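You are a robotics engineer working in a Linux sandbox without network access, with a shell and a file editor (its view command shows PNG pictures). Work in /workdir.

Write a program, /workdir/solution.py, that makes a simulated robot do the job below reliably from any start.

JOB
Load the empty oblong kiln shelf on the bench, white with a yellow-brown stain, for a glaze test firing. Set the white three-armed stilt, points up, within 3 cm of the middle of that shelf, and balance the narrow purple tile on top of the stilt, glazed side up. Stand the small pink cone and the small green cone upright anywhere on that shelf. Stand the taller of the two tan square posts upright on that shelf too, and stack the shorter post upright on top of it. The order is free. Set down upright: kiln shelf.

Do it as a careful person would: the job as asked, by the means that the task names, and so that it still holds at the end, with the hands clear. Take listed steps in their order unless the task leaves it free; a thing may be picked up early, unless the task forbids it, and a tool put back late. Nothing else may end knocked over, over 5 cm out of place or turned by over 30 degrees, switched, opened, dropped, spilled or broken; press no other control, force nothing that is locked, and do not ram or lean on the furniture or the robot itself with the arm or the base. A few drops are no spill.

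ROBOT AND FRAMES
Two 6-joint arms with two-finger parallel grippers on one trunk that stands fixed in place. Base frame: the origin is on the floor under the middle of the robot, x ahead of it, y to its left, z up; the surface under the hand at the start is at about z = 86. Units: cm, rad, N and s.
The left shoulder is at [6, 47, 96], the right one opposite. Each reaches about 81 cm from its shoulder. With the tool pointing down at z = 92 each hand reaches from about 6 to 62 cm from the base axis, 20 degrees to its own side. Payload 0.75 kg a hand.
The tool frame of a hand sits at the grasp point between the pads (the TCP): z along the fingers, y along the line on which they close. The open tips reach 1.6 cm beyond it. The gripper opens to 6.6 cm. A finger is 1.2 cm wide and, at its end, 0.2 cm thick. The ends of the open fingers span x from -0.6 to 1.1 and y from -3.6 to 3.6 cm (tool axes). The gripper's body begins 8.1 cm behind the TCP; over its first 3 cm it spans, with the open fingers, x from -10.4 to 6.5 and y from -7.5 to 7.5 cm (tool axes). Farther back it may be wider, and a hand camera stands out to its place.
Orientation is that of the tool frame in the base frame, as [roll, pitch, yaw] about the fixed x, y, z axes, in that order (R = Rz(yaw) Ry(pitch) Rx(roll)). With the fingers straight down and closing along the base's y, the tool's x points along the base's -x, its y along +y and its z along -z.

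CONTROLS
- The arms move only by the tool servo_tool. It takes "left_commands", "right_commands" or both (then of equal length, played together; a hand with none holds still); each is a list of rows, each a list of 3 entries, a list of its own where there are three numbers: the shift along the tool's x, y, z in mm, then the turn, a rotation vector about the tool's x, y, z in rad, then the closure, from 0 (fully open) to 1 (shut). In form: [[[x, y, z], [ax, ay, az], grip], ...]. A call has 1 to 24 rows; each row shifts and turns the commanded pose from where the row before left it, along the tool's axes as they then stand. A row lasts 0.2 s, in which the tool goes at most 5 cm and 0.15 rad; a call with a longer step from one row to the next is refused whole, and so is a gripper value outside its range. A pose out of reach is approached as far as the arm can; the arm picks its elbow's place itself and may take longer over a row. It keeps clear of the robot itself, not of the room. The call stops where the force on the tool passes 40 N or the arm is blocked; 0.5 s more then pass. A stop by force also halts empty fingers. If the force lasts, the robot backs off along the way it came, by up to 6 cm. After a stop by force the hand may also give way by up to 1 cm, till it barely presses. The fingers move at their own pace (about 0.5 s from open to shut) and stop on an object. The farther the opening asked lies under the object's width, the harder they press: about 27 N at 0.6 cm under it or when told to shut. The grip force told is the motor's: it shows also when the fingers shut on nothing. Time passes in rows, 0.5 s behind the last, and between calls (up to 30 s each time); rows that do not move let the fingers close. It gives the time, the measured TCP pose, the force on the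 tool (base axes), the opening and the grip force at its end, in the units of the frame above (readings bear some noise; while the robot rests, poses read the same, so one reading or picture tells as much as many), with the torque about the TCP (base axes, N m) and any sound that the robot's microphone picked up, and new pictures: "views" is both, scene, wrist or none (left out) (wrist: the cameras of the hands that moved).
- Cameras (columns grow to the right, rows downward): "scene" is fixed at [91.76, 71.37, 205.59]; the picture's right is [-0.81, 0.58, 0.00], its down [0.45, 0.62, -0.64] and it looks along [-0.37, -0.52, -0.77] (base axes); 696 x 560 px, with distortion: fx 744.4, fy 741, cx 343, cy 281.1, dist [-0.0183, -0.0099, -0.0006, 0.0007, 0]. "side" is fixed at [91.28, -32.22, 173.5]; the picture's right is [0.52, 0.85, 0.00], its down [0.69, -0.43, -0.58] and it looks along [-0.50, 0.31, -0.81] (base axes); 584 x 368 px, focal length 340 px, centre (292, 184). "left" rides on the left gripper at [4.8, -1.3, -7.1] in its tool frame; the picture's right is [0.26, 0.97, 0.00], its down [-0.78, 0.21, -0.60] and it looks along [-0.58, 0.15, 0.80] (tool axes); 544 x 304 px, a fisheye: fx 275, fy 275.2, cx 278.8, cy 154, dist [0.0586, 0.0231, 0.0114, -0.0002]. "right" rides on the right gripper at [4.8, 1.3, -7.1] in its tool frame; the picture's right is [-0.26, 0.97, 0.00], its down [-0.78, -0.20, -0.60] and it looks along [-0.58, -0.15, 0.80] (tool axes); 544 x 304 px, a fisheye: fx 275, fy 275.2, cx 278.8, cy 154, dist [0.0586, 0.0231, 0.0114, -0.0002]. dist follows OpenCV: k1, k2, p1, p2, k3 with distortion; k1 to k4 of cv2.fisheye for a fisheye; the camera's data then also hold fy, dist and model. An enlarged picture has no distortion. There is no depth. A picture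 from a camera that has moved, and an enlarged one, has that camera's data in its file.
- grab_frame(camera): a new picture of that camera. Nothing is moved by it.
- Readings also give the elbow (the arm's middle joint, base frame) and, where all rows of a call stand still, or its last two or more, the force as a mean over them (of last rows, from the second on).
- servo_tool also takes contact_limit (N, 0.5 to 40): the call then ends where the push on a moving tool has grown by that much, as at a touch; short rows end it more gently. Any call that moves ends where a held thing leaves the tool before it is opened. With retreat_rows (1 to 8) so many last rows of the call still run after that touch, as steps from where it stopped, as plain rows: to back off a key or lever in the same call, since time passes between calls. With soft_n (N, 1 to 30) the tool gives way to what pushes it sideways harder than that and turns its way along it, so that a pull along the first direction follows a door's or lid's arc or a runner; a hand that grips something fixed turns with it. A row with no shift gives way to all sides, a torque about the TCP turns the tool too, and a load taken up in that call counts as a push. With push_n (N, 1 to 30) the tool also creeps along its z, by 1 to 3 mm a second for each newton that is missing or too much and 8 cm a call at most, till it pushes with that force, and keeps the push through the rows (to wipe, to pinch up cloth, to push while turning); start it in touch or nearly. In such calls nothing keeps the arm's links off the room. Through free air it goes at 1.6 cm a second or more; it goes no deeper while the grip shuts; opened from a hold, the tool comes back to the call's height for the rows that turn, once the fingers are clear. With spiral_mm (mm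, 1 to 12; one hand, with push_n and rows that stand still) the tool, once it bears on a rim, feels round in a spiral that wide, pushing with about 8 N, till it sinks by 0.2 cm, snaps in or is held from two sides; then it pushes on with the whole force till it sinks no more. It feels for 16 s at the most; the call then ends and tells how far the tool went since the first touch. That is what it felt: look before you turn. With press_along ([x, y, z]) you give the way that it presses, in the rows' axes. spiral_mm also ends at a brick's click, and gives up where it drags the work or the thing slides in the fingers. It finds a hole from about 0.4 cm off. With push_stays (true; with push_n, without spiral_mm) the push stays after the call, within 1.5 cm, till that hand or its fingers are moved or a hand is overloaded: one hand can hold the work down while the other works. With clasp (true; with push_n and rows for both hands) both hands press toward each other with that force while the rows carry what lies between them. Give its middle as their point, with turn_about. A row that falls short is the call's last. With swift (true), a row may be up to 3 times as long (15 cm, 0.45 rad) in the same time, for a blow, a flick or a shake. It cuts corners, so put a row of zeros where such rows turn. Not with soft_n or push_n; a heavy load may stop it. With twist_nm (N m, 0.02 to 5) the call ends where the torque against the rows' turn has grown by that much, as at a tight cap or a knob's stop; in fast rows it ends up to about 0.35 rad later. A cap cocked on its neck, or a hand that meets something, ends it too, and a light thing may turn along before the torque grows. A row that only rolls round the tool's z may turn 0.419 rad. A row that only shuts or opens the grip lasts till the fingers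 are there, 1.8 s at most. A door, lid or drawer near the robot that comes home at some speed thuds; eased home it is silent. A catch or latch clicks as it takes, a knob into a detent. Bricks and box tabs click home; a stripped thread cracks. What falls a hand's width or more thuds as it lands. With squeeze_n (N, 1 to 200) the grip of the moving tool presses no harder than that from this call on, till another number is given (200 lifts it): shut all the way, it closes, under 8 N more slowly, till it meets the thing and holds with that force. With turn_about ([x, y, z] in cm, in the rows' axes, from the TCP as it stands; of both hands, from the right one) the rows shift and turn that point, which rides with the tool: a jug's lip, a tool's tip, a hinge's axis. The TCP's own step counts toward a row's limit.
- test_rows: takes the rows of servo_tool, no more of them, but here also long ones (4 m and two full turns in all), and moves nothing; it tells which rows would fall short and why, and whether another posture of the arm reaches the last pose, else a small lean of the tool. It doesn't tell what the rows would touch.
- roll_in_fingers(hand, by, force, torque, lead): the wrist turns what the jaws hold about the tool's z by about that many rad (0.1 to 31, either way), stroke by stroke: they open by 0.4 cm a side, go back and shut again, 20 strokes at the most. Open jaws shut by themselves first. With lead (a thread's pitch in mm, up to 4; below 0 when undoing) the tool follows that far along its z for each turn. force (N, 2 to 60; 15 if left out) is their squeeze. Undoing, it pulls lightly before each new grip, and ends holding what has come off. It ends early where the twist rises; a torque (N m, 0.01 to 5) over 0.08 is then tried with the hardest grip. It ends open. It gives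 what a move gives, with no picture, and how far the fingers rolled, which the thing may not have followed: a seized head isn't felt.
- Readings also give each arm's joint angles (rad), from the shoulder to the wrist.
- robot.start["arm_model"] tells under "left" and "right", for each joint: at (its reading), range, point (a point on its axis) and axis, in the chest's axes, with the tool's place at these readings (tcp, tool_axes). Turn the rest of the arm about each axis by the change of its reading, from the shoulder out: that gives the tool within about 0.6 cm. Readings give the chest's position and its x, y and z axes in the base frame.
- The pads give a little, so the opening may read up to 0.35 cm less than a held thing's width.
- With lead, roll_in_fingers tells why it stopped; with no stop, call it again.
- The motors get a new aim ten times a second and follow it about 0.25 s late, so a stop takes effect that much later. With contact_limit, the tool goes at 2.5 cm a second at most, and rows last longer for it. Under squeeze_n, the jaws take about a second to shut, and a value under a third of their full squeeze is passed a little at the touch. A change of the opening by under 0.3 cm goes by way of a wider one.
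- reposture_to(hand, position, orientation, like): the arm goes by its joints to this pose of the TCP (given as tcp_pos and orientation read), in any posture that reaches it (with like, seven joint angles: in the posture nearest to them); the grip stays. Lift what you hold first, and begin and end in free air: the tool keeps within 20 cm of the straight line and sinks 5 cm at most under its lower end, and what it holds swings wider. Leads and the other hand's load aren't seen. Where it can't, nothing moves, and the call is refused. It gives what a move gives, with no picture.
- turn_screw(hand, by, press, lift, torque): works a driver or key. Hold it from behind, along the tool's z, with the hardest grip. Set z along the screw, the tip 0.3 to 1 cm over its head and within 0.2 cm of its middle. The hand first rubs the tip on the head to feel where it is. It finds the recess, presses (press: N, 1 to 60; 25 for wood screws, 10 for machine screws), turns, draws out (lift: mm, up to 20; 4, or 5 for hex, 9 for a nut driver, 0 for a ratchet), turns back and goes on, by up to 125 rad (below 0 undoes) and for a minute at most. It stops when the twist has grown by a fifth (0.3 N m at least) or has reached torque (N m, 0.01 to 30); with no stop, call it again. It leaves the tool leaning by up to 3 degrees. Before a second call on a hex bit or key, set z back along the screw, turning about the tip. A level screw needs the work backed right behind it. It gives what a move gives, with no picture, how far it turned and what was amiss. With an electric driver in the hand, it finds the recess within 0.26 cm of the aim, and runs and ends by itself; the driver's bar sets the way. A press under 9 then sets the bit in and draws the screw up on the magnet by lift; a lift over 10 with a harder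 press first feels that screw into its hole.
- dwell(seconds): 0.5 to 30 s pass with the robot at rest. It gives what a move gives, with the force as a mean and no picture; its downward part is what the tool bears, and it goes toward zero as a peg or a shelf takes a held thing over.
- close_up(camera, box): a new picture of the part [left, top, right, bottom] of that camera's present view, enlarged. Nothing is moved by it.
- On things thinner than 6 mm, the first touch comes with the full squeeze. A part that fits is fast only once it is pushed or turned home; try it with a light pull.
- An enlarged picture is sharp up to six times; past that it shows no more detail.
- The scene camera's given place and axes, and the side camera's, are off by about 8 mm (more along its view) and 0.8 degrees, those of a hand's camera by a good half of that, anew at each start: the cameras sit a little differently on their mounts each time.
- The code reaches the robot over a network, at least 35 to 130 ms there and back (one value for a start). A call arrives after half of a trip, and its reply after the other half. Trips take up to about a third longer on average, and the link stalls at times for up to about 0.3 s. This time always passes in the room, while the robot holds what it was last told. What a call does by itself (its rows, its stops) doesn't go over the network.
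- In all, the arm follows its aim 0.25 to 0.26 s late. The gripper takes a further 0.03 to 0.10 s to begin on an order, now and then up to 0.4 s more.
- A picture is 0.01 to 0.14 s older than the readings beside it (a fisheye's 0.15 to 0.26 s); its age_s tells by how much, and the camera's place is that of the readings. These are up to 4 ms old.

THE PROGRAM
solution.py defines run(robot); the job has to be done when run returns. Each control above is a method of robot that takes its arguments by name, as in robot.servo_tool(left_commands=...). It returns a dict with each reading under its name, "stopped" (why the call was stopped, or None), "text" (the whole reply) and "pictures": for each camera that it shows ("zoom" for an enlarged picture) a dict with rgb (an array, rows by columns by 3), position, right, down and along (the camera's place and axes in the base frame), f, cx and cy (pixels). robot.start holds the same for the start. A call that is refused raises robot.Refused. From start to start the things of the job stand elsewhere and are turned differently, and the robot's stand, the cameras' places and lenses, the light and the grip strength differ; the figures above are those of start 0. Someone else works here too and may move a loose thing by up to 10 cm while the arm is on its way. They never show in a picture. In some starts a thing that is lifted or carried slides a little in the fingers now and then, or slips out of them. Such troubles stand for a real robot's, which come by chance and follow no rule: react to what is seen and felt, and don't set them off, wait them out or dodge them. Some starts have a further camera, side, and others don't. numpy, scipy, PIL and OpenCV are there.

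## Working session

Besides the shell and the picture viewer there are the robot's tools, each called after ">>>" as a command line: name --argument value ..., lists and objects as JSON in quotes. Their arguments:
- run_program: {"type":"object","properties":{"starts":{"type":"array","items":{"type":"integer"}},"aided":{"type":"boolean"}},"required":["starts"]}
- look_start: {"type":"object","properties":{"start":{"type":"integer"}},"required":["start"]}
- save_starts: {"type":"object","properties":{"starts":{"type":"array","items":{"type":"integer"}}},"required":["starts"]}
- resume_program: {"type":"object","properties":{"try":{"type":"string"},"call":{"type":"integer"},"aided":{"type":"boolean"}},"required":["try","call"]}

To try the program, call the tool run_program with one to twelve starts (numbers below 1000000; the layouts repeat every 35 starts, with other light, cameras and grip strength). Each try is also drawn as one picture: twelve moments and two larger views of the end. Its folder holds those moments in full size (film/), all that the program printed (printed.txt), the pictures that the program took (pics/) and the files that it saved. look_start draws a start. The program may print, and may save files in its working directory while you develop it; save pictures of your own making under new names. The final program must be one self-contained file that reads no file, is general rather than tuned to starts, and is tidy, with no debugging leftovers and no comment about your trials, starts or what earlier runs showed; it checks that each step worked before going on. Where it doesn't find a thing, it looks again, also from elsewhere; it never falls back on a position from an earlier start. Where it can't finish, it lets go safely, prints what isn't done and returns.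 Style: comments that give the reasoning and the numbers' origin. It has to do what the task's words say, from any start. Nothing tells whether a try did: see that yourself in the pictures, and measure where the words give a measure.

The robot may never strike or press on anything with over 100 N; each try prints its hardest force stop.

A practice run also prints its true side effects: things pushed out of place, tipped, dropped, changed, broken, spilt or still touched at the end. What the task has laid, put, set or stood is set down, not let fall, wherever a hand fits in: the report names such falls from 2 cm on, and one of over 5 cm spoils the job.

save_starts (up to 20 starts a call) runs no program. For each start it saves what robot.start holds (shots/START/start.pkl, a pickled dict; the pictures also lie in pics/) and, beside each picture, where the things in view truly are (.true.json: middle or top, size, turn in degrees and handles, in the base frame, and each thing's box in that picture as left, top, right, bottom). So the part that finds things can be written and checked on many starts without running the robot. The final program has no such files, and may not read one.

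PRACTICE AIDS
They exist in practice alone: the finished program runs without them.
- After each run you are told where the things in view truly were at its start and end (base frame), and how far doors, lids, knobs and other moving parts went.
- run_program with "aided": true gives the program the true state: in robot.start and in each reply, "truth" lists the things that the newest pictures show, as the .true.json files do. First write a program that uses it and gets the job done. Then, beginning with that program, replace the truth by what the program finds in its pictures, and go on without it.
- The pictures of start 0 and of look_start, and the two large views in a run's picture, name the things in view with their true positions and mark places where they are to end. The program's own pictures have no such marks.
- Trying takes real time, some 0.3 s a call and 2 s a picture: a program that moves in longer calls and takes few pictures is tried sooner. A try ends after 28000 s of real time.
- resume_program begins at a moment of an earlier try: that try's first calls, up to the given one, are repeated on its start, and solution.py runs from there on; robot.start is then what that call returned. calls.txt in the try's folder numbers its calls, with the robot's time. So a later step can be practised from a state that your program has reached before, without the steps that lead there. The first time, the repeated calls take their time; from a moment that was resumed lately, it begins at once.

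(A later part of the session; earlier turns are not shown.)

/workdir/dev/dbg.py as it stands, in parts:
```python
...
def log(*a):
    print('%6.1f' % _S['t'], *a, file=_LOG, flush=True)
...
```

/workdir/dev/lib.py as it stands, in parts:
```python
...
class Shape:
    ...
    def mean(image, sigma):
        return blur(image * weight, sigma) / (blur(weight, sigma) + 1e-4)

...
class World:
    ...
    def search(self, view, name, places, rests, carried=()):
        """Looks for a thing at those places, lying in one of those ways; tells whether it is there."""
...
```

>>> run_program --starts '[1888,2147,2073,2258,2295,2332,2369,2406,2443,2480]' --aided true

```text
start 1888: the program ran to its end; ended at 545 s after 288 calls; force stops 0; side effects: none; picture: runs/023_start1888/film.png
truly, at the start (base frame, cm): kiln stilt middle [32.4, 8.0, 87.2], turned -43.0 degrees; half kiln shelf top [59.6, 4.8, 88.2], turned -89.0 degrees; liner tile middle [40.8, -4.1, 86.5], turned 80.0 degrees; firing cone middle [30.3, -2.9, 87.1], turned 90.0 degrees; guard cone middle [34.2, -28.7, 87.1], turned 7.0 degrees; kiln post middle [41.8, 12.9, 91.1], turned 164.0 degrees; short kiln post middle [38.6, 37.7, 88.5], turned 35.0 degrees; firing cone tip middle [30.3, -2.8, 89.5], turned to 0.0 degrees (shut 0.0, open 95.0); guard cone tip middle [34.3, -28.6, 89.5], turned to 0.0 degrees (shut 0.0, open 95.0); half kiln shelf middle [59.6, 4.8, 87.1], turned -89.0 degrees
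truly, at the end (base frame, cm): kiln stilt middle [59.4, 4.1, 89.4], turned -105.0 degrees; half kiln shelf top [59.6, 4.8, 88.2], turned -89.0 degrees; liner tile middle [59.3, 5.1, 89.9], turned 45.0 degrees; firing cone middle [52.8, -12.9, 89.3], turned 30.0 degrees; guard cone middle [61.9, -16.1, 89.3], turned -45.0 degrees; kiln post middle [52.2, 22.1, 93.3], turned 150.0 degrees; short kiln post middle [52.2, 22.1, 100.9], turned 59.0 degrees
truly, parts that move: firing cone tip turns from 0 (shut) to 95 (open) degrees: 0 at the start, 0 to 0 on the way, 0 at the end; guard cone tip turns from 0 (shut) to 95 (open) degrees: 0 at the start, 0 to 0 on the way, 0 at the end
The shelf is loaded.
sim 544 real 872 cpu 158 calls 288 pics 93

start 2147: the program ran to its end; ended at 536 s after 301 calls; force stops 0; side effects: none; picture: runs/023_start2147/film.png
truly, at the start (base frame, cm): kiln stilt middle [30.4, -6.0, 87.2], turned 75.0 degrees; half kiln shelf top [60.4, -12.2, 88.2], turned 86.0 degrees; liner tile middle [28.7, -16.8, 86.5], turned -161.0 degrees; firing cone middle [26.2, -26.9, 87.1], turned -93.0 degrees; guard cone middle [35.0, -23.4, 87.1], turned -3.0 degrees; kiln post middle [40.9, -3.3, 91.1], turned -123.0 degrees; short kiln post middle [26.9, 20.4, 88.5], turned -160.0 degrees; firing cone tip middle [26.2, -27.0, 89.5], turned to 0.0 degrees (shut 0.0, open 95.0); guard cone tip middle [35.1, -23.4, 89.5], turned to 0.0 degrees (shut 0.0, open 95.0); half kiln shelf middle [60.4, -12.2, 87.1], turned 86.0 degrees
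truly, at the end (base frame, cm): kiln stilt middle [60.3, -11.8, 89.4], turned 105.0 degrees; half kiln shelf top [60.4, -12.2, 88.2], turned 86.0 degrees; liner tile middle [60.4, -11.8, 89.9], turned -165.0 degrees; firing cone middle [52.1, -29.1, 89.3], turned -165.0 degrees; guard cone middle [66.1, -31.9, 89.3], turned 15.0 degrees; kiln post middle [53.4, 9.5, 93.3], turned -135.0 degrees; short kiln post middle [53.3, 9.7, 100.9], turned 137.0 degrees; kitchen scale tare button middle [54.4, 69.5, 87.9], slid to -0.0 (shut 0.0, open 0.2)
truly, parts that move: firing cone tip turns from 0 (shut) to 95 (open) degrees: 0 at the start, 0 to 0 on the way, 0 at the end; guard cone tip turns from 0 (shut) to 95 (open) degrees: 0 at the start, 0 to 0 on the way, 0 at the end; kitchen scale tare button slides from 0 (shut) to 2 (open) mm: -0 at the start, -0 to -0 on the way, -0 at the end
Looking again, as the tall post has shifted in the fingers.
The shelf is loaded.
sim 536 real 860 cpu 148 calls 301 pics 99

start 2073: the program ran to its end; ended at 540 s after 291 calls; force stops 0; side effects: none; picture: runs/023_start2073/film.png
truly, at the start (base frame, cm): kiln stilt middle [34.7, 9.2, 87.2], turned 1.0 degrees; half kiln shelf top [58.9, 14.0, 88.2], turned -89.0 degrees; liner tile middle [30.1, -3.7, 86.5], turned 78.0 degrees; firing cone middle [29.9, -17.1, 87.1], turned -26.0 degrees; guard cone middle [34.9, -28.9, 87.1], turned -170.0 degrees; kiln post middle [40.6, 26.2, 91.1], turned -55.0 degrees; short kiln post middle [30.3, 35.4, 88.5], turned -14.0 degrees; firing cone tip middle [30.0, -17.2, 89.5], turned to 0.0 degrees (shut 0.0, open 95.0); guard cone tip middle [34.8, -28.9, 89.5], turned to 0.0 degrees (shut 0.0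, open 95.0); half kiln shelf middle [58.9, 14.0, 87.1], turned -89.0 degrees
truly, at the end (base frame, cm): kiln stilt middle [59.4, 14.2, 89.4], turned 29.0 degrees; half kiln shelf top [58.9, 14.0, 88.2], turned -89.0 degrees; liner tile middle [59.3, 14.4, 89.9], turned 120.0 degrees; firing cone middle [52.1, -5.3, 89.3], turned 44.0 degrees; guard cone middle [61.0, -6.9, 89.3], turned -31.0 degrees; kiln post middle [51.7, 33.2, 93.3], turned -15.0 degrees; short kiln post middle [51.7, 33.2, 100.9], turned -16.0 degrees; kitchen scale tare button middle [54.4, 79.5, 87.9], slid to -0.0 (shut 0.0, open 0.2)
truly, parts that move: firing cone tip turns from 0 (shut) to 95 (open) degrees: 0 at the start, 0 to 0 on the way, 0 at the end; guard cone tip turns from 0 (shut) to 95 (open) degrees: 0 at the start, 0 to 0 on the way, 0 at the end; kitchen scale tare button slides from 0 (shut) to 2 (open) mm: -0 at the start, -0 to -0 on the way, -0 at the end
Looking again, as the stilt is not where it was.
The shelf is loaded.
sim 540 real 851 cpu 147 calls 291 pics 100

start 2258: the program ran to its end; ended at 539 s after 300 calls; force stops 0; side effects: none; picture: runs/023_start2258/film.png
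truly, at the start (base frame, cm): kiln stilt middle [35.6, 15.0, 87.2], turned 151.0 degrees; half kiln shelf top [59.2, 14.4, 88.2], turned -102.0 degrees; liner tile middle [33.8, -1.4, 86.5], turned -48.0 degrees; firing cone middle [29.4, -11.3, 87.1], turned -110.0 degrees; guard cone middle [46.4, -22.7, 87.1], turned -80.0 degrees; kiln post middle [31.5, 24.1, 91.1], turned 68.0 degrees; short kiln post middle [33.0, 32.4, 88.5], turned -134.0 degrees; firing cone tip middle [29.4, -11.4, 89.5], turned to 0.0 degrees (shut 0.0, open 95.0); guard cone tip middle [46.4, -22.8, 89.5], turned to 0.0 degrees (shut 0.0, open 95.0); half kiln shelf middle [59.2, 14.4, 87.1], turned -102.0 degrees
truly, at the end (base frame, cm): kiln stilt middle [59.6, 14.7, 89.4], turned 45.0 degrees; half kiln shelf top [59.2, 14.4, 88.2], turned -102.0 degrees; liner tile middle [59.4, 14.8, 89.9], turned -45.0 degrees; firing cone middle [46.2, -4.2, 89.3], turned -135.0 degrees; guard cone middle [58.5, -5.0, 89.3], turned 29.0 degrees; kiln post middle [56.2, 33.0, 93.3], turned 74.0 degrees; short kiln post middle [56.3, 33.0, 100.9], turned -104.0 degrees
truly, parts that move: firing cone tip turns from 0 (shut) to 95 (open) degrees: 0 at the start, 0 to 0 on the way, 0 at the end; guard cone tip turns from 0 (shut) to 95 (open) degrees: 0 at the start, 0 to 0 on the way, 0 at the end; kitchen scale tare button slides from 0 (shut) to 2 (open) mm: -0 at the start, -0 to -0 on the way, -0 at the end
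Looking again, as the stilt is not where it was.
The shelf is loaded.
sim 539 real 836 cpu 134 calls 300 pics 98

start 2295: the program ran to its end; ended at 520 s after 280 calls; force stops 0; side effects: none; picture: runs/023_start2295/film.png
truly, at the start (base frame, cm): kiln stilt middle [37.1, -18.8, 87.2], turned 151.0 degrees; half kiln shelf top [67.9, -23.0, 88.2], turned 108.0 degrees; liner tile middle [37.3, -34.4, 86.5], turned 126.0 degrees; firing cone middle [27.0, -35.9, 87.1], turned -35.0 degrees; guard cone middle [35.1, -54.1, 87.1], turned -107.0 degrees; kiln post middle [27.2, -9.2, 91.1], turned 67.0 degrees; short kiln post middle [43.4, 12.1, 88.5], turned -84.0 degrees; firing cone tip middle [27.1, -35.9, 89.5], turned to 0.0 degrees (shut 0.0, open 95.0); guard cone tip middle [35.1, -54.2, 89.5], turned to 0.0 degrees (shut 0.0, open 95.0); square tile middle [57.0, 47.0, 86.5], turned -96.0 degrees; kitchen scale tare button middle [54.4, 59.5, 87.9], slid to -0.0 (shut 0.0, open 0.2); kitchen scale middle [63.0, 65.0, 86.9], turned -90.0 degrees; sponge middle [71.0, 45.0, 87.6]
truly, at the end (base frame, cm): kiln stilt middle [68.4, -22.5, 89.4], turned 60.0 degrees; half kiln shelf top [67.9, -23.0, 88.2], turned 108.0 degrees; liner tile middle [68.5, -23.3, 89.9], turned -147.0 degrees; firing cone middle [65.1, -42.3, 89.3], turned -89.0 degrees; guard cone middle [56.3, -10.3, 89.3], turned -149.0 degrees; kiln post middle [53.0, -5.8, 93.3], turned 46.0 degrees; short kiln post middle [52.7, -6.0, 100.9], turned -133.0 degrees
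truly, parts that move: firing cone tip turns from 0 (shut) to 95 (open) degrees: 0 at the start, 0 to 0 on the way, 0 at the end; guard cone tip turns from 0 (shut) to 95 (open) degrees: 0 at the start, 0 to 0 on the way, 0 at the end; kitchen scale tare button slides from 0 (shut) to 2 (open) mm: -0 at the start, -0 to -0 on the way, -0 at the end; second kiln isolator lever turns from -40 (shut) to 40 (open) degrees: 40 at the start, 40 to 40 on the way, 40 at the end
The shelf is loaded.
sim 519 real 824 cpu 135 calls 280 pics 91

start 2332: the program ran to its end; ended at 534 s after 293 calls; force stops 0; side effects: none; picture: runs/023_start2332/film.png
truly, at the start (base frame, cm): kiln stilt middle [32.3, -2.0, 87.2], turned 87.0 degrees; half kiln shelf top [63.3, 13.5, 88.2], turned -100.0 degrees; liner tile middle [39.7, -6.5, 86.5], turned -102.0 degrees; firing cone middle [28.6, -9.4, 87.1], turned 176.0 degrees; guard cone middle [31.3, -19.8, 87.1], turned -74.0 degrees; kiln post middle [28.2, 11.5, 91.1], turned -84.0 degrees; short kiln post middle [37.3, 32.6, 88.5], turned -125.0 degrees; firing cone tip middle [28.5, -9.4, 89.5], turned to 0.0 degrees (shut 0.0, open 95.0); guard cone tip middle [31.3, -19.9, 89.5], turned to 0.0 degrees (shut 0.0, open 95.0); half kiln shelf middle [63.3, 13.5, 87.1], turned -100.0 degrees
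truly, at the end (base frame, cm): kiln stilt middle [62.9, 14.0, 89.4], turned 106.0 degrees; half kiln shelf top [63.3, 13.5, 88.2], turned -100.0 degrees; liner tile middle [62.5, 13.1, 89.9], turned -46.0 degrees; firing cone middle [53.0, -5.8, 89.3], turned -135.0 degrees; guard cone middle [66.6, -8.2, 89.3], turned 45.0 degrees; kiln post middle [59.7, 33.6, 93.3], turned -15.0 degrees; short kiln post middle [59.6, 33.5, 100.9], turned -104.0 degrees; kitchen scale tare button middle [54.4, 74.5, 87.9], slid to -0.0 (shut 0.0, open 0.2)
truly, parts that move: firing cone tip turns from 0 (shut) to 95 (open) degrees: 0 at the start, 0 to 0 on the way, 0 at the end; guard cone tip turns from 0 (shut) to 95 (open) degrees: 0 at the start, 0 to 0 on the way, 0 at the end; kitchen scale tare button slides from 0 (shut) to 2 (open) mm: -0 at the start, -0 to -0 on the way, -0 at the end
The shelf is loaded.
sim 534 real 808 cpu 131 calls 293 pics 89

start 2369: the program ran to its end; ended at 582 s after 300 calls; force stops 0; side effects: none; picture: runs/023_start2369/film.png
truly, at the start (base frame, cm): kiln stilt middle [28.4, 6.5, 87.2], turned 73.0 degrees; half kiln shelf top [60.6, 10.9, 88.2], turned 100.0 degrees; liner tile middle [34.9, -8.5, 86.5], turned -177.0 degrees; firing cone middle [29.6, -2.2, 87.1], turned -74.0 degrees; guard cone middle [25.1, -28.0, 87.1], turned 85.0 degrees; kiln post middle [25.1, 22.9, 91.1], turned 176.0 degrees; short kiln post middle [34.5, 40.0, 88.5], turned -93.0 degrees; firing cone tip middle [29.6, -2.3, 89.5], turned to 0.0 degrees (shut 0.0, open 95.0); guard cone tip middle [25.1, -27.9, 89.5], turned to 0.0 degrees (shut 0.0, open 95.0); half kiln shelf middle [60.6, 10.9, 87.1], turned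 100.0 degrees
truly, at the end (base frame, cm): kiln stilt middle [61.4, 11.0, 89.4], turned 16.0 degrees; half kiln shelf top [60.6, 10.9, 88.2], turned 100.0 degrees; liner tile middle [61.5, 10.9, 89.9], turned 107.0 degrees; firing cone middle [50.9, 26.9, 89.3], turned -13.0 degrees; guard cone middle [55.5, -11.2, 89.3], turned 31.0 degrees; kiln post middle [59.1, 30.1, 93.3], turned -104.0 degrees; short kiln post middle [59.1, 30.1, 100.9], turned -103.0 degrees
truly, parts that move: firing cone tip turns from 0 (shut) to 95 (open) degrees: 0 at the start, 0 to 0 on the way, 0 at the end; guard cone tip turns from 0 (shut) to 95 (open) degrees: 0 at the start, 0 to 0 on the way, 0 at the end
Looking again, as the short post is not where it was.
The shelf is loaded.
sim 581 real 920 cpu 163 calls 300 pics 104

start 2406: the program ran to its end; ended at 517 s after 278 calls; force stops 0; side effects: none; picture: runs/023_start2406/film.png
truly, at the start (base frame, cm): kiln stilt middle [26.7, -4.5, 87.2], turned -26.0 degrees; half kiln shelf top [57.2, -6.3, 88.2], turned -76.0 degrees; liner tile middle [36.1, -12.9, 86.5], turned 87.0 degrees; firing cone middle [27.9, -19.2, 87.1], turned 29.0 degrees; guard cone middle [32.8, -35.2, 87.1], turned 15.0 degrees; kiln post middle [33.8, 9.0, 91.1], turned 15.0 degrees; short kiln post middle [31.7, 26.9, 88.5], turned -56.0 degrees; firing cone tip middle [27.9, -19.1, 89.5], turned to 0.0 degrees (shut 0.0, open 95.0); guard cone tip middle [32.9, -35.2, 89.5], turned to 0.0 degrees (shut 0.0, open 95.0); half kiln shelf middle [57.2, -6.3, 87.1], turned -76.0 degrees
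truly, at the end (base frame, cm): kiln stilt middle [57.6, -7.2, 89.4], turned -30.0 degrees; half kiln shelf top [57.2, -6.3, 88.2], turned -77.0 degrees; liner tile middle [57.7, -7.0, 89.9], turned 64.0 degrees; firing cone middle [54.9, -26.7, 89.3], turned 29.0 degrees; guard cone middle [51.5, -20.2, 89.3], turned -30.0 degrees; kiln post middle [46.0, 10.9, 93.3], turned 45.0 degrees; short kiln post middle [46.0, 11.0, 100.9], turned -44.0 degrees; kitchen scale tare button middle [54.4, 69.5, 87.9], slid to -0.0 (shut 0.0, open 0.2)
truly, parts that move: firing cone tip turns from 0 (shut) to 95 (open) degrees: 0 at the start, 0 to 0 on the way, 0 at the end; guard cone tip turns from 0 (shut) to 95 (open) degrees: 0 at the start, 0 to 0 on the way, 0 at the end; kitchen scale tare button slides from 0 (shut) to 2 (open) mm: -0 at the start, -0 to -0 on the way, -0 at the end
Looking again, as the pink cone is not where it was.
The shelf is loaded.
sim 517 real 807 cpu 140 calls 278 pics 90

start 2443: the program ran to its end; ended at 539 s after 307 calls; force stops 0; side effects: none; picture: runs/023_start2443/film.png
truly, at the start (base frame, cm): kiln stilt middle [26.4, -6.6, 87.2], turned -170.0 degrees; half kiln shelf top [63.7, -22.6, 88.2], turned -92.0 degrees; liner tile middle [30.4, -21.3, 86.5], turned -22.0 degrees; firing cone middle [31.6, -37.8, 87.1], turned -170.0 degrees; guard cone middle [44.5, -46.4, 87.1], turned -152.0 degrees; kiln post middle [40.4, 13.2, 91.1], turned -163.0 degrees; short kiln post middle [32.4, 15.3, 88.5], turned 178.0 degrees; firing cone tip middle [31.5, -37.8, 89.5], turned to 0.0 degrees (shut 0.0, open 95.0); guard cone tip middle [44.4, -46.5, 89.5], turned to 0.0 degrees (shut 0.0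, open 95.0); square tile middle [57.0, 47.0, 86.5], turned -96.0 degrees; kitchen scale tare button middle [54.4, 59.5, 87.9], slid to -0.0 (shut 0.0, open 0.2); kitchen scale middle [63.0, 65.0, 86.9], turned -90.0 degrees; sponge middle [71.0, 45.0, 87.6]; half kiln shelf middle [63.7, -22.6, 87.1], turned -92.0 degrees
truly, at the end (base frame, cm): kiln stilt middle [63.3, -22.6, 89.4], turned -180.0 degrees; half kiln shelf top [63.7, -22.6, 88.2], turned -92.0 degrees; liner tile middle [64.4, -23.0, 89.9], turned 30.0 degrees; firing cone middle [56.2, -39.9, 89.3], turned -180.0 degrees; guard cone middle [70.3, -42.0, 89.3], turned -88.0 degrees; kiln post middle [55.6, -1.4, 93.3], turned 135.0 degrees; short kiln post middle [55.8, -1.3, 100.9], turned 134.0 degrees
truly, parts that move: firing cone tip turns from 0 (shut) to 95 (open) degrees: 0 at the start, 0 to 0 on the way, 0 at the end; guard cone tip turns from 0 (shut) to 95 (open) degrees: 0 at the start, 0 to 0 on the way, 0 at the end; kitchen scale tare button slides from 0 (shut) to 2 (open) mm: -0 at the start, -0 to -0 on the way, -0 at the end; second kiln isolator lever turns from -40 (shut) to 40 (open) degrees: 40 at the start, 40 to 40 on the way, 40 at the end
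Looking again, as the tile is not where it was.
The shelf is loaded.
sim 539 real 852 cpu 137 calls 307 pics 97

start 2480: the program ran to its end; ended at 570 s after 309 calls; force stops 0; side effects: none; picture: runs/023_start2480/film.png
truly, at the start (base frame, cm): kiln stilt middle [27.2, 5.2, 87.2], turned 168.0 degrees; half kiln shelf top [54.6, 11.4, 88.2], turned -76.0 degrees; liner tile middle [32.9, -5.0, 86.5], turned -90.0 degrees; firing cone middle [26.9, -10.5, 87.1], turned 157.0 degrees; guard cone middle [25.2, -31.6, 87.1], turned 108.0 degrees; kiln post middle [31.5, 22.3, 91.1], turned 148.0 degrees; short kiln post middle [26.1, 33.5, 88.5], turned 1.0 degrees; firing cone tip middle [26.8, -10.4, 89.5], turned to 0.0 degrees (shut 0.0, open 95.0); guard cone tip middle [25.2, -31.5, 89.5], turned to 0.0 degrees (shut 0.0, open 95.0); half kiln shelf middle [54.6, 11.4, 87.1], turned -76.0 degrees
truly, at the end (base frame, cm): kiln stilt middle [54.2, 11.9, 89.4], turned 120.0 degrees; half kiln shelf top [54.6, 11.4, 88.2], turned -76.0 degrees; liner tile middle [54.0, 11.1, 89.9], turned -30.0 degrees; firing cone middle [51.0, -9.3, 89.3], turned 135.0 degrees; guard cone middle [62.9, -6.2, 89.3], turned -136.0 degrees; kiln post middle [43.3, 26.7, 93.3], turned 150.0 degrees; short kiln post middle [43.1, 26.7, 100.9], turned -29.0 degrees
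truly, parts that move: firing cone tip turns from 0 (shut) to 95 (open) degrees: 0 at the start, 0 to 0 on the way, 0 at the end; guard cone tip turns from 0 (shut) to 95 (open) degrees: 0 at the start, 0 to 0 on the way, 0 at the end
Looking again, as the tile is not where it was.
The shelf is loaded.
sim 570 real 883 cpu 163 calls 309 pics 104
```

```bash
cd /workdir; grep -c "TRUTH shelf" runs/023_*/log.txt; grep -h "TRUTH shelf" runs/023_start2406/log.txt; echo; grep -B8 -A8 "TROUBLE" runs/023_start2147/log.txt | cut -c1-200; cat dev/slides.py
```

```text
runs/023_start1888/log.txt:1
runs/023_start2073/log.txt:1
runs/023_start2147/log.txt:1
runs/023_start2258/log.txt:1
runs/023_start2295/log.txt:1
runs/023_start2332/log.txt:1
runs/023_start2369/log.txt:1
runs/023_start2406/log.txt:1
runs/023_start2443/log.txt:1
runs/023_start2480/log.txt:1
   0.0       TRUTH shelf [57.2 -6.3 87.1] y-76.0 t0 foot 86.0

 393.6    in hand 1.00/0.76 0.96/0.58 u 0.62/0.73 0.72/0.59 n4 [-0.08  0.09 -0.12] [ 0.11 -0.09 -0.02] gap 4.15 (40.81 -3.65 88.18 y57)
 393.6  replan tall post 1.3 1s left False -> (53.04 8.80 88.20 y45) lean 35 at [-0.01 -0.02  6.  ] c222
 398.3       TRUTH tall post [43.8  0.2 91.7] y-124.0 t5 foot 86.4
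 398.3   follow left 11.0 miss [ 0.02 -0.01  0.22] q [ 0.93  0.51  1.24 -0.23  0.86  0.42]
 399.1   look left v066 c225 was off [-0.02  0.02  0.  ] [ 0.   -0.02  0.  ] deg sd 0.02 
 399.1       TRUTH tall post [43.8  0.1 91.9] y-124.0 t5 foot 86.6
 399.1   scene v067 c226 [44.11 -0.25 96.28]
 399.1    in hand 0.78/0.78 0.68/0.65 u 0.21/0.79 0.18/0.63 n54 [ 1.64 -0.23  1.78] [ 2.68  0.62 -5.36] gap 4.24 (43.33 -0.62 87.90 y56 t5.1)
 399.1 TROUBLE the tall post has shifted in the fingers c226
 403.5       TRUTH tall post [43.8  0.1 92.1] y-124.0 t5 foot 86.8
 404.3   look left v068 c229 was off [ 0.01 -0.05 -0.  ] [-0.01 -0.04  0.02] deg sd 0.02 
 404.3   scene v069 c230 [44.17 -0.27 96.59]
 404.3    in hand 0.95/0.75 0.98/0.67 u 0.76/0.78 0.68/0.65 n54 [ 0.66 -0.12  0.89] [-0.2  -0.33  0.25] gap 4.24 (43.39 -0.74 87.09 y56 t4.9)
 404.3  replan tall post 1.2 1s left False -> (53.04 8.80 88.20 y45) lean 35 at [ 0.01 -0.37  9.53] c230
 410.5       TRUTH tall post [45.5  1.8 94.1] y-126.0 t4 foot 88.9
 410.5   follow left 11.0 miss [ 0.02 -0.03  0.31] q [ 0.88  0.49  1.19 -0.18  0.92  0.3 ]
 411.2   look left v070 c233 was off [-0.02  0.04 -0.01] [-0.02 -0.02 -0.03] deg sd 0.02 
import re,glob,sys,numpy as np
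for f in sorted(sum((glob.glob(f'/workdir/runs/{a}*/log.txt') for a in sys.argv[1:]),[])):
    name=None;k=0;last=None
    for l in open(f):
        if 'PLAN' in l: name=l.split('PLAN')[1][:7];k=0
        m=re.search(r'look \w+ (v\d+)',l)
        if m: v=m[1]
        if 'in hand' in l:
            k+=1
            a,b=[np.array(x.split(),float) for x in re.findall(r'\[(.*?)\]',l)[:2]]
            if np.linalg.norm(a)>0.35 or np.linalg.norm(b)>5 or float(re.search(r'q(\d\.\d+)',l)[1])<0.6 and float(re.search(r' s(\d\.\d+)',l)[1])>0.3: print(f.split('/')[-2],v,name,k,l[17:150].rstrip())
```

```bash
cd /workdir; cat > dev/slides.py <<'EOF'
import re,glob,sys,numpy as np
R={'stilt':3.0,'tile':7.6,'pink cone':1.7,'green cone':1.7,'tall post':2.4,'short post':2.2}
errs={}
for f in sorted(sum((glob.glob(f'/workdir/runs/{a}*/log.txt') for a in sys.argv[1:]),[])):
    name=None;k=0;truth={}
    for l in open(f):
        m=re.search(r'PLAN (\w+( cone| post)?)',l)
        if m: name=m[1];k=0
        m=re.search(r'TRUTH (.*?) \[.* t(\d+|None) foot ([\d.]+)',l)
        if m: truth[m[1]]=(m[2],float(m[3]))
        m=re.search(r'look \w+ (v\d+)',l)
        if m: v=m[1]
        if 'in hand' in l:
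            k+=1
            a,b=[np.array(x.split(),float) for x in re.findall(r'\[(.*?)\]',l)[:2]]
            m=re.search(r'\((\S+) (\S+) (\S+) y\S+?( t(\S+))?\)',l); t=float(m[5] or 0); foot=float(m[3])-R[name]*np.sin(np.radians(t))
            e=foot-truth[name][1]; te=t-float(truth[name][0] if truth[name][0]!='None' else 0); errs.setdefault(name,[]).append((e,te))
            if np.linalg.norm(a)>0.5 or np.linalg.norm(b)>6 or abs(e)>0.5 or abs(te)>5: print(f.split('/')[-2][4:],v,name,k,'ez %.1f et %.0f'%(e,te),l[17:125].rstrip())
for n,e in errs.items(): e=np.array(e); print(n,len(e),e.mean(0).round(2),e.std(0).round(2))
EOF
python dev/slides.py 023
```

```text
start1888 v066 tall post 3 ez 0.1 et -1  0.98/0.84 0.98/0.87 u 0.60/0.78 0.66/0.86 n54 [0.16 0.   0.91] [ 0.21  0.31 -0.44] gap 4.17 (52.31 23.53 89
start2147 v066 tall post 2 ez 1.1 et 0  0.78/0.78 0.68/0.65 u 0.21/0.79 0.18/0.63 n54 [ 1.64 -0.23  1.78] [ 2.68  0.62 -5.36] gap 4.24 (43.33 -0.62
start2147 v068 tall post 3 ez 0.1 et -0  0.95/0.75 0.98/0.67 u 0.76/0.78 0.68/0.65 n54 [ 0.66 -0.12  0.89] [-0.2  -0.33  0.25] gap 4.24 (43.39 -0.74
stilt 41 [ 0.14 -0.14] [0.07 0.79]
tile 55 [ 0.02 -0.44] [0.11 1.07]
pink cone 39 [ 0.11 -0.15] [0.06 0.97]
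green cone 45 [ 0.1  -0.04] [0.07 1.46]
tall post 33 [ 0.09 -0.16] [0.18 0.36]
short post 47 [ 0.08 -0.17] [0.05 0.5 ]
```

```bash
cd /workdir; cat dev/p0_base.py dev/p1_view.py dev/p2_shapes.py
```

```text
import contextlib
import copy
import functools
import itertools
from collections import namedtuple

import cv2
import numpy as np
from scipy.spatial import ConvexHull
from scipy.spatial.transform import Rotation

BENCH_Z = 86.0
UP = np.array([0.0, 0.0, 1.0])
DEG = np.pi / 180


# ---------------------------------------------------------------------------
# Poses are 4 x 4 matrices, lengths are in cm
# ---------------------------------------------------------------------------

def rot(vector):
    return cv2.Rodrigues(np.asarray(vector, float))[0]


def rotvec(matrix):
    return Rotation.from_matrix(matrix[:3, :3]).as_rotvec()


def pose(turn, place):
    result = np.eye(4)
    result[:3, :3], result[:3, 3] = turn, place
    return result


def flat_pose(x, y, z, yaw):
    return pose(rot([0, 0, yaw]), [x, y, z])


def inverse(frame):
    return pose(frame[:3, :3].T, -frame[:3, :3].T @ frame[:3, 3])


def apply(frame, points):
    return np.asarray(points, float) @ frame[:3, :3].T + frame[:3, 3]


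def shifted(frame, shift):
    return pose(frame[:3, :3], frame[:3, 3] + shift)


def nudged(frame, step):
    """The frame shifted by step[:3] and turned about its own origin by step[3:], in base axes."""
    return pose(rot(step[3:6]) @ frame[:3, :3], frame[:3, 3] + step[:3])


def difference(frame, origin):
    """The step for which nudged(origin, step) is the frame."""
    return np.r_[frame[:3, 3] - origin[:3, 3], rotvec(frame[:3, :3] @ origin[:3, :3].T)]


def yaw_of(frame):
    """The turn about the vertical that is left once the frame is tipped upright by the shortest way."""
    return np.arctan2(frame[1, 0] - frame[0, 1], frame[0, 0] + frame[1, 1])


def wrap(angle, period=2 * np.pi):
    return (angle + period / 2) % period - period / 2


def robust_fit(residuals, start, spread, scale, rounds=6):
    """Gauss-Newton with Cauchy weights and a prior of that spread round zero.

    Gives the parameters and their covariance; `scale` is the residuals' noise.
    """
    x, spread = np.array(start, float), np.asarray(spread, float)
    for _ in range(rounds):
        r = residuals(x)
        slopes = np.array([(residuals(x + 1e-4 * e) - r) / 1e-4 for e in np.eye(len(x))]).T
        weight = 1 / (1 + (r / (1.5 * scale)) ** 2) / scale ** 2
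        normal = slopes.T @ (slopes * weight[:, None]) + np.diag(spread ** -2)
        x -= np.linalg.solve(normal, slopes.T @ (weight * r) + x / spread ** 2)
    return x, np.linalg.inv(normal)


# ---------------------------------------------------------------------------
# Pictures
# ---------------------------------------------------------------------------

def sample(image, pixels):
    """Interpolated values at an (a, b, 2) array of pixels; zero outside the image."""
    pixels = np.clip(pixels, -10, 1e4).astype(np.float32)
    return cv2.remap(image, pixels[..., 0], pixels[..., 1], cv2.INTER_LINEAR)


def blur(image, sigma):
    return cv2.GaussianBlur(image, (0, 0), sigma)


def grow(mask, pixels):
    size = 2 * abs(int(pixels)) + 1
    work = cv2.dilate if pixels > 0 else cv2.erode
    return work(mask.astype(np.uint8), np.ones((size, size), np.uint8)) > 0


class View:
    """A picture with its lens and with the pose that we believe its camera had."""

    def __init__(self, picture):
        self.rgb = picture["rgb"].astype(np.float32)
        axes = np.array([picture["right"], picture["down"], picture["along"]], float).T
        self.frame = pose(Rotation.from_matrix(axes).as_matrix(), picture["position"])
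        self.focal = np.array([picture["f"], picture.get("fy", picture["f"])], float)
        # The given centre counts from the first pixel's corner, arrays from its middle.
        self.centre = np.array([picture["cx"], picture["cy"]], float) - 0.5
        self.lens, self.dist = picture.get("model"), picture.get("dist")
        self.size = np.array(self.rgb.shape[1::-1])
        self.smooth = blur(self.rgb, 0.8)
        self.usable = np.ones(self.rgb.shape[:2], bool)
        self.wood = None

    def project(self, points, frame=None):
        frame = self.frame if frame is None else frame
        local = (np.asarray(points, float) - frame[:3, 3]) @ frame[:3, :3]
        xy = local[..., :2] / np.maximum(local[..., 2:], 1e-2)
        if self.lens is not None:
            k = self.dist
            if self.lens == "fisheye":
                r = np.linalg.norm(xy, axis=-1, keepdims=True) + 1e-9
                t = np.arctan(r)
                xy = xy / r * t * (1 + k[0] * t ** 2 + k[1] * t ** 4 + k[2] * t ** 6 + k[3] * t ** 8)
            else:
                # Far outside the picture the polynomial would fold back into it.
                r2 = np.minimum((xy ** 2).sum(-1, keepdims=True), 1.5)
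                x, y = xy[..., :1], xy[..., 1:]
                xy = xy * (1 + k[0] * r2 + k[1] * r2 ** 2 + k[4] * r2 ** 3) + np.concatenate(
                    [2 * k[2] * x * y + k[3] * (r2 + 2 * x * x),
                     k[2] * (r2 + 2 * y * y) + 2 * k[3] * x * y], -1)
        return xy * self.focal + self.centre

    def rays(self, pixels):
        """Base-frame directions through pixels of a picture without distortion."""
        xy = (np.asarray(pixels, float) - self.centre) / self.focal
        return np.concatenate([xy, np.ones_like(xy[..., :1])], -1) @ self.frame[:3, :3].T

    def at_height(self, pixels, z):
        rays = self.rays(pixels)
        return self.frame[:3, 3] + rays * (z - self.frame[2, 3]) / np.minimum(rays[..., 2:], -1e-3)

    def shows(self, pixels, mask=None):
        """Which pixels lie in the picture and in the mask (by default, its usable part)."""
        x, y = pixels[..., 0] + 0.5, pixels[..., 1] + 0.5
        inside = (x >= 0) & (y >= 0) & (x < self.size[0]) & (y < self.size[1])
        mask = self.usable if mask is None else mask
        return inside & mask[(y * inside).astype(int), (x * inside).astype(int)]

    def pixels_per_cm(self, point):
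        return self.focal[0] / max((point - self.frame[:3, 3]) @ self.frame[:3, 2], 1.0)


def stitch(whole, tiles):
    """One large picture from close-ups of a fixed camera.

    Each close-up has an exposure of its own, so its broad shading is taken from the whole picture.
    """
    focal = np.mean([tile.focal[0] for tile in tiles])
    low = np.min([-tile.centre / tile.focal for tile in tiles], 0)
    high = np.max([(tile.size - 1 - tile.centre) / tile.focal for tile in tiles], 0)
    size = np.ceil((high - low) * focal).astype(int)
    total, weights = np.zeros((size[1], size[0], 3), np.float32), np.zeros(size[::-1], np.float32)
    for tile in tiles:
        grid = np.stack(np.meshgrid(np.arange(tile.size[0]), np.arange(tile.size[1])), -1)
        pixels = whole.project(whole.frame[:3, 3] + tile.rays(grid))
        coarse, seen = sample(whole.rgb, pixels), grow(whole.shows(pixels), -4)
        matched = np.empty_like(tile.rgb)
        levels = np.linspace(1, 99, 25)
        for c in range(3):
            have = np.r_[0, np.percentile(blur(tile.rgb[..., c], 1.5)[seen], levels), 256]
            want = np.r_[0, np.percentile(coarse[..., c][seen], levels), 256]
            curve = np.polyfit(have[:-1], want[:-1], 2)
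            matched[..., c] = np.polyval(curve, np.minimum(tile.rgb[..., c], have[-2] + 30))
        zoom = focal / tile.focal
        warp = np.c_[np.diag(zoom), -low * focal - tile.centre * zoom]
        # Weights that fade toward a tile's border hide the seams.
        weight = (np.minimum(grid, tile.size - 1 - grid).min(-1).clip(0, 20)).astype(np.float32)
        total += cv2.warpAffine(matched * weight[..., None], warp, tuple(size))
        weights += cv2.warpAffine(weight, warp, tuple(size))
    axes = whole.frame[:3, :3].T
    view = View(dict(rgb=(total / np.maximum(weights, 1e-3)[..., None]).clip(0, 255),
                     right=axes[0], down=axes[1], along=axes[2], position=whole.frame[:3, 3],
                     f=focal, cx=0.5 - low[0] * focal, cy=0.5 - low[1] * focal))
    view.usable = weights > 0.5
    return view


# ---------------------------------------------------------------------------
# The things' shapes, measured in close-ups. Origin: middle of the foot, z up.
# ---------------------------------------------------------------------------

def box(x0, x1, y0, y1, z0, z1):
    return np.array(list(itertools.product((x0, x1), (y0, y1), (z0, z1))), float)


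def ring(radius, z, corners=8, x=0.0):
    angles = np.arange(corners) * 2 * np.pi / corners
    return np.c_[x + radius * np.cos(angles), radius * np.sin(angles), np.full(corners, z)]


class Shape:
    """Convex parts, and points along their edges and along marks on their faces.

    `core` lists points at which the thing shows its colour, and `symmetry` tells how often it looks
    the same in one turn.
    """

    def __init__(self, parts, marks=(), core=(), spacing=0.25, symmetry=1, outline=True):
        self.parts = [np.array(part, float) for part in parts]
        self.core, self.symmetry = np.array(core, float), symmetry
        self.corners = np.vstack(self.parts)
        self.height = self.corners[:, 2].max()
        self.middle = np.array([0, 0, self.height / 2])
        self.radius = np.linalg.norm(self.corners - self.middle, axis=1).max()
        self.planes, edges = [], []
        for index, part in enumerate(self.parts):
            hull = ConvexHull(part)
            self.planes.append(np.unique(hull.equations.round(4), axis=0).astype(np.float32))
            for face, others in enumerate(hull.neighbors if outline else []):
                for k, other in enumerate(others):
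                    normals = hull.equations[[face, other], :3]
                    if other > face and normals[0] @ normals[1] < 0.9999:
                        edges.append((*part[np.delete(hull.simplices[face], k)], *normals, index))
        for loop, normal in marks:
            edges += [(a, b, normal, normal, 0) for a, b in zip(loop, np.roll(loop, -1, 0))]
        rows = []
        for a, b, first, second, index in edges:
            length = np.linalg.norm(b - a)
            count = int(round(length / spacing))
            rows += [np.r_[a + (b - a) * (i + 0.5) / count, (b - a) / length, first, second, index]
                     for i in range(count)]
        rows = np.array(rows)
        self.points, self.tangents, self.first, self.second = np.split(rows[:, :12], 4, 1)
        self.owner = rows[:, 12].astype(int)
        # Fewer points do for collision tests.
        points = np.vstack([self.corners, self.points])
        self.skin = points[np.unique(np.round(points / (3 * spacing)), axis=0, return_index=True)[1]]
        # A blunt edge shows only where it is part of the outline.
        creases = (self.first * self.second).sum(1)
        self.blunt = (creases > 0.65) & (creases < 0.99995)

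    def hides(self, eye, points, owner=None):
        """Which points a part other than their own covers, all in the shape's frame."""
        hidden = np.zeros(len(points), bool)
        for index, planes in enumerate(self.planes):
            near = points @ planes[:, :3].T + planes[:, 3] - 0.01
            slope = (eye - points) @ planes[:, :3].T
            cut = -near / np.where(np.abs(slope) < 1e-9, 1e-9, slope)
            enter = np.where(slope < 0, cut, 0).max(1).clip(0)
            leave = np.where(slope >= 0, cut, 1).min(1).clip(None, 1)
            hidden |= (enter < leave) & (True if owner is None else owner != index)
        return hidden

    def visible(self, eye):
        first = ((eye - self.points) * self.first).sum(1) > 0
        second = ((eye - self.points) * self.second).sum(1) > 0
        seen = np.where(self.blunt, first ^ second, first | second)
        if len(self.parts) > 1:
            seen[seen] = ~self.hides(eye, self.points[seen], self.owner[seen])
        return seen

    def distance(self, points):
        """How far points lie outside (beside corners, a little too low); below zero inside."""
        columns = np.ones((4, points.size // 3), np.float32)
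        columns[:3] = points.reshape(-1, 3).T
        return np.min([(planes @ columns).max(0) for planes in self.planes], 0).reshape(points.shape[:-1])


def post_shape(width, height, bore):
    # The flanks bulge: the corners stand in by 5.5 % of the half width.
    half, corner = width / 2, width / 2 * 0.945
    section = [(corner * x, corner * y) for x in (-1, 1) for y in (-1, 1)]
    section += [(half, 0), (-half, 0), (0, half), (0, -half)]
    return Shape([[(x, y, z) for x, y in section for z in (0, height)]],
                 [(ring(bore, height, 16), UP), (ring(bore, 0, 16), -UP)],
                 np.vstack([ring(1.4, share * height, 4) for share in (0.2, 0.6, 1)]), 0.35, 4)


def three_times(points):
    return [np.array(points) @ rot([0, 0, k * 120 * DEG]).T for k in range(3)]


# The stilt's origin is its hub. Each arm carries a point 2.8 cm out.
ARM_TOP = 1.05
STILT_PARTS = (three_times(box(0, 3.36, -0.58, 0.58, 0, ARM_TOP))
               + three_times(np.vstack([ring(0.37, ARM_TOP, x=2.8), ring(0.08, 2.3, x=2.8)])))
# A cone is a three-sided spike on a plate.
CONE_SHAPE = Shape([box(-1.68, 1.68, -1.28, 1.28, 0, 0.65),
                    [(0.61, 0, 0.65), (-0.75, 0.8, 0.65), (-0.75, -0.8, 0.65),
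                     (0.7, 0, 6.15), (0.41, 0.18, 6.15), (0.41, -0.18, 6.15)]],
                   core=np.vstack([box(-1.15, 1.15, -0.8, 0.8, 0.65, 0.65)[::2],
                                   [(-0.2, 0, 1.5), (-0.05, 0, 2.5), (0.1, 0, 3.5)]]))
SHAPES = {
    "stilt": Shape(STILT_PARTS, core=np.vstack(three_times([(x, 0, ARM_TOP) for x in (0.5, 1.1, 1.7)])),
                   symmetry=3),
    "tile": Shape([box(-7.58, 7.58, -0.92, 0.92, 0, 0.94)],
                  core=[(x, 0, 0.94) for x in np.linspace(-7, 7, 9)], spacing=0.3, symmetry=2),
    "pink cone": CONE_SHAPE,
    "green cone": CONE_SHAPE,
    "tall post": post_shape(4.22, 10.15, 1.01),
    "short post": post_shape(3.84, 5.03, 0.91),
}
# The order of work: the far middle first, and the stack last, so that no arm has to pass it.
THINGS = list(SHAPES)


def lying(shape, down):
    """The pose in which the shape lies over the origin with that direction of its own pointing down."""
    frame = pose(Rotation.align_vectors(-UP, down)[0].as_matrix(), np.zeros(3))
    return shifted(frame, -np.r_[apply(frame, shape.core).mean(0)[:2], apply(frame, shape.corners)[:, 2].min()])


def fallen(frame):
    """Whether a thing let go in that pose stays down: the stilt and the cones tip at 60 to 75 degrees."""
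    return frame[2, 2] < 0.4


# How a thing can lie once it has fallen over. A cone rests on its tip and an edge of its plate, and
# the stilt on its three points, on two arms' ends, or on those and their points.
UPRIGHT = np.eye(4)
FALLEN_CONE = [lying(CONE_SHAPE, down) for down in ((1, 0, 0.18), (-1, 0, 0.38), (0, 1, 0.2), (0, -1, 0.2))]
FALLEN = {"stilt": [lying(SHAPES["stilt"], down) for down in (UP, (-1, 0, 0), (-1, 0, 0.45))], "tile": [],
          "pink cone": FALLEN_CONE, "green cone": FALLEN_CONE,
          **{name: [lying(SHAPES[name], (1, 0, 0))] for name in ("tall post", "short post")}}
# The hand can't always turn a low thing all the way up again, but from these poses it rights itself:
# the stilt on two arms' ends at 35 or 62 degrees, a cone on an edge of its plate at 30.
TILTED_CONE = [lying(CONE_SHAPE, (0.58 * x, 0.58 * y, -1)) for x, y in ((1, 0), (-1, 0), (0, 1), (0, -1))]
TILTED = {"stilt": [lying(SHAPES["stilt"], (x, 0, -1)) for x in (-0.7, -1.88)],
          "pink cone": TILTED_CONE, "green cone": TILTED_CONE}


def look_alikes(name):
    """The turns about its own vertical after which a thing looks the same."""
    return np.array([flat_pose(0, 0, 0, yaw) for yaw in np.linspace(0, 2 * np.pi, SHAPES[name].symmetry, False)])


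def nearest_rest(name, frame):
    """The way in which a thing comes to stand or lie if it is let go in that pose."""
    rests = [rest @ turn for rest in FALLEN[name] for turn in look_alikes(name)] if fallen(frame) else []
    return max(rests, key=lambda rest: rest[2, :3] @ frame[2, :3], default=UPRIGHT)


# The shelf is 50 x 25 x 2.2. Its white coat ends short of the tan rim, and that border is the
# sharpest line on it.
SHELF_HALF, SHELF_HEIGHT = np.array([25.0, 12.5]), 2.2
COAT_HALF = np.array([24.17, 12.08])
SHELF_Z = BENCH_Z + SHELF_HEIGHT
SHAPES["shelf"] = Shape(
    [box(-SHELF_HALF[0], SHELF_HALF[0], -SHELF_HALF[1], SHELF_HALF[1], 0, SHELF_HEIGHT)],
    [(np.array([[*(COAT_HALF * signs), SHELF_HEIGHT] for signs in ((1, 1), (-1, 1), (-1, -1), (1, -1))]), UP)],
    spacing=0.6, symmetry=2, outline=False)


def silhouette(view, shape, frame, mask=None):
    """The pixels that the shape covers in that pose, drawn into the mask if one is given."""
    mask = np.zeros(view.usable.shape, np.uint8) if mask is None else mask
    for part in shape.parts:
        points = apply(frame, part)
        depth = (points - view.frame[:3, 3]) @ view.frame[:3, 2]
        if (depth < 1).all():
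            continue
        # Corners behind the camera give way to the points where their edges leave its view.
        front, back = points[depth >= 1], points[depth < 1]
        share = (depth[depth >= 1, None] - 1) / (depth[depth >= 1, None] - depth[None, depth < 1])
        cuts = front[:, None] + share[..., None] * (back[None] - front[:, None])
        pixels = view.project(np.vstack([front, cuts.reshape(-1, 3)])).clip(-3e4, 3e4)
        cv2.fillConvexPoly(mask, cv2.convexHull((pixels * 8).astype(np.int32)), 1, shift=3)
    return mask


def hidden_by(solids, eye, points):
    """Which points one of the solids, each a shape and its pose, hides from the eye."""
    hidden = np.zeros(len(points), bool)
    for shape, frame in solids:
        hidden |= shape.hides(apply(inverse(frame), eye), apply(inverse(frame), points))
    return hidden


def edge_matches(view, shape, frame, reach, others=(), whiteness=False):
    """Looks across the shape's visible edges, `reach` pixels each way, for the sharpest step.

    Gives the edge points (shape's frame), their normals and matches in the picture, and the steps'
    heights. With `whiteness`, only a fall from white on the way outward counts.
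    """
    eye = view.frame[:3, 3]
    seen = shape.visible(apply(inverse(frame), eye))
    local, tangents = shape.points[seen], shape.tangents[seen]
    points = apply(frame, local)
    pixels = view.project(points)
    along = view.project(points + 0.05 * tangents @ frame[:3, :3].T) - pixels
    along /= np.linalg.norm(along, axis=1, keepdims=True) + 1e-9
    normals = along[:, ::-1] * [-1, 1]
    keep = ((points - eye) @ view.frame[:3, 2] > 2) & ~hidden_by(others, eye, points)
    for side in (-1, 0, 1):
        keep &= view.shows(pixels + side * (reach + 2) * normals)
    local, pixels, along, normals = local[keep], pixels[keep], along[keep], normals[keep]
    if not len(local):
        return local, normals, pixels, np.zeros(0)
    steps = np.arange(-int(reach) - 2, int(reach) + 3)
    line = pixels[:, None] + steps[None, :, None] * normals[:, None]
    profile = sum(sample(view.rgb, line + t * along[:, None]) for t in (-1.5, 0, 1.5)) / 3
    if whiteness:
        # The rim has about half the coat's blue; what is darker still must not count again.
        blue = (profile[..., 2] / (profile[..., 2].max(1, keepdims=True) + 10)).clip(0.5)
        strength = (blue[:, :-2] - blue[:, 2:]).clip(0)
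    else:
        # A change of hue marks an outline more surely than one of brightness, as shadows have too.
        change = np.log((profile[:, 2:] + 25) / (profile[:, :-2] + 25))
        mean = change.mean(-1, keepdims=True)
        strength = np.sqrt(mean[..., 0] ** 2 + 3 * ((change - mean) ** 2).sum(-1))
    nearness = np.exp(-0.5 * (steps[2:-2] / (0.8 * reach)) ** 2)
    peaks = (strength[:, 1:-1] >= strength[:, 2:]) & (strength[:, 1:-1] >= strength[:, :-2])
    best = (np.sqrt(strength[:, 1:-1]) * peaks * nearness).argmax(1) + 1
    rows = np.arange(len(best))
    before, peak, after = (strength[rows, best + k] for k in (-1, 0, 1))
    offset = steps[best + 1] + (0.5 * (after - before) / (2 * peak - before - after + 1e-6)).clip(-0.5, 0.5)
    return local, normals, pixels + offset[:, None] * normals, peak * peaks[rows, best - 1]


def edge_misses(view, matches, frame, camera=None):
    """How far, in pixels, the edges in that pose lie from their matches."""
    local, normals, matched, _ = matches
    return ((view.project(apply(frame, local), camera) - matched) * normals).sum(1)


def strong(matches, least=0.05):
    keep = matches[3] > least
    return tuple(part[keep] for part in matches)
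```

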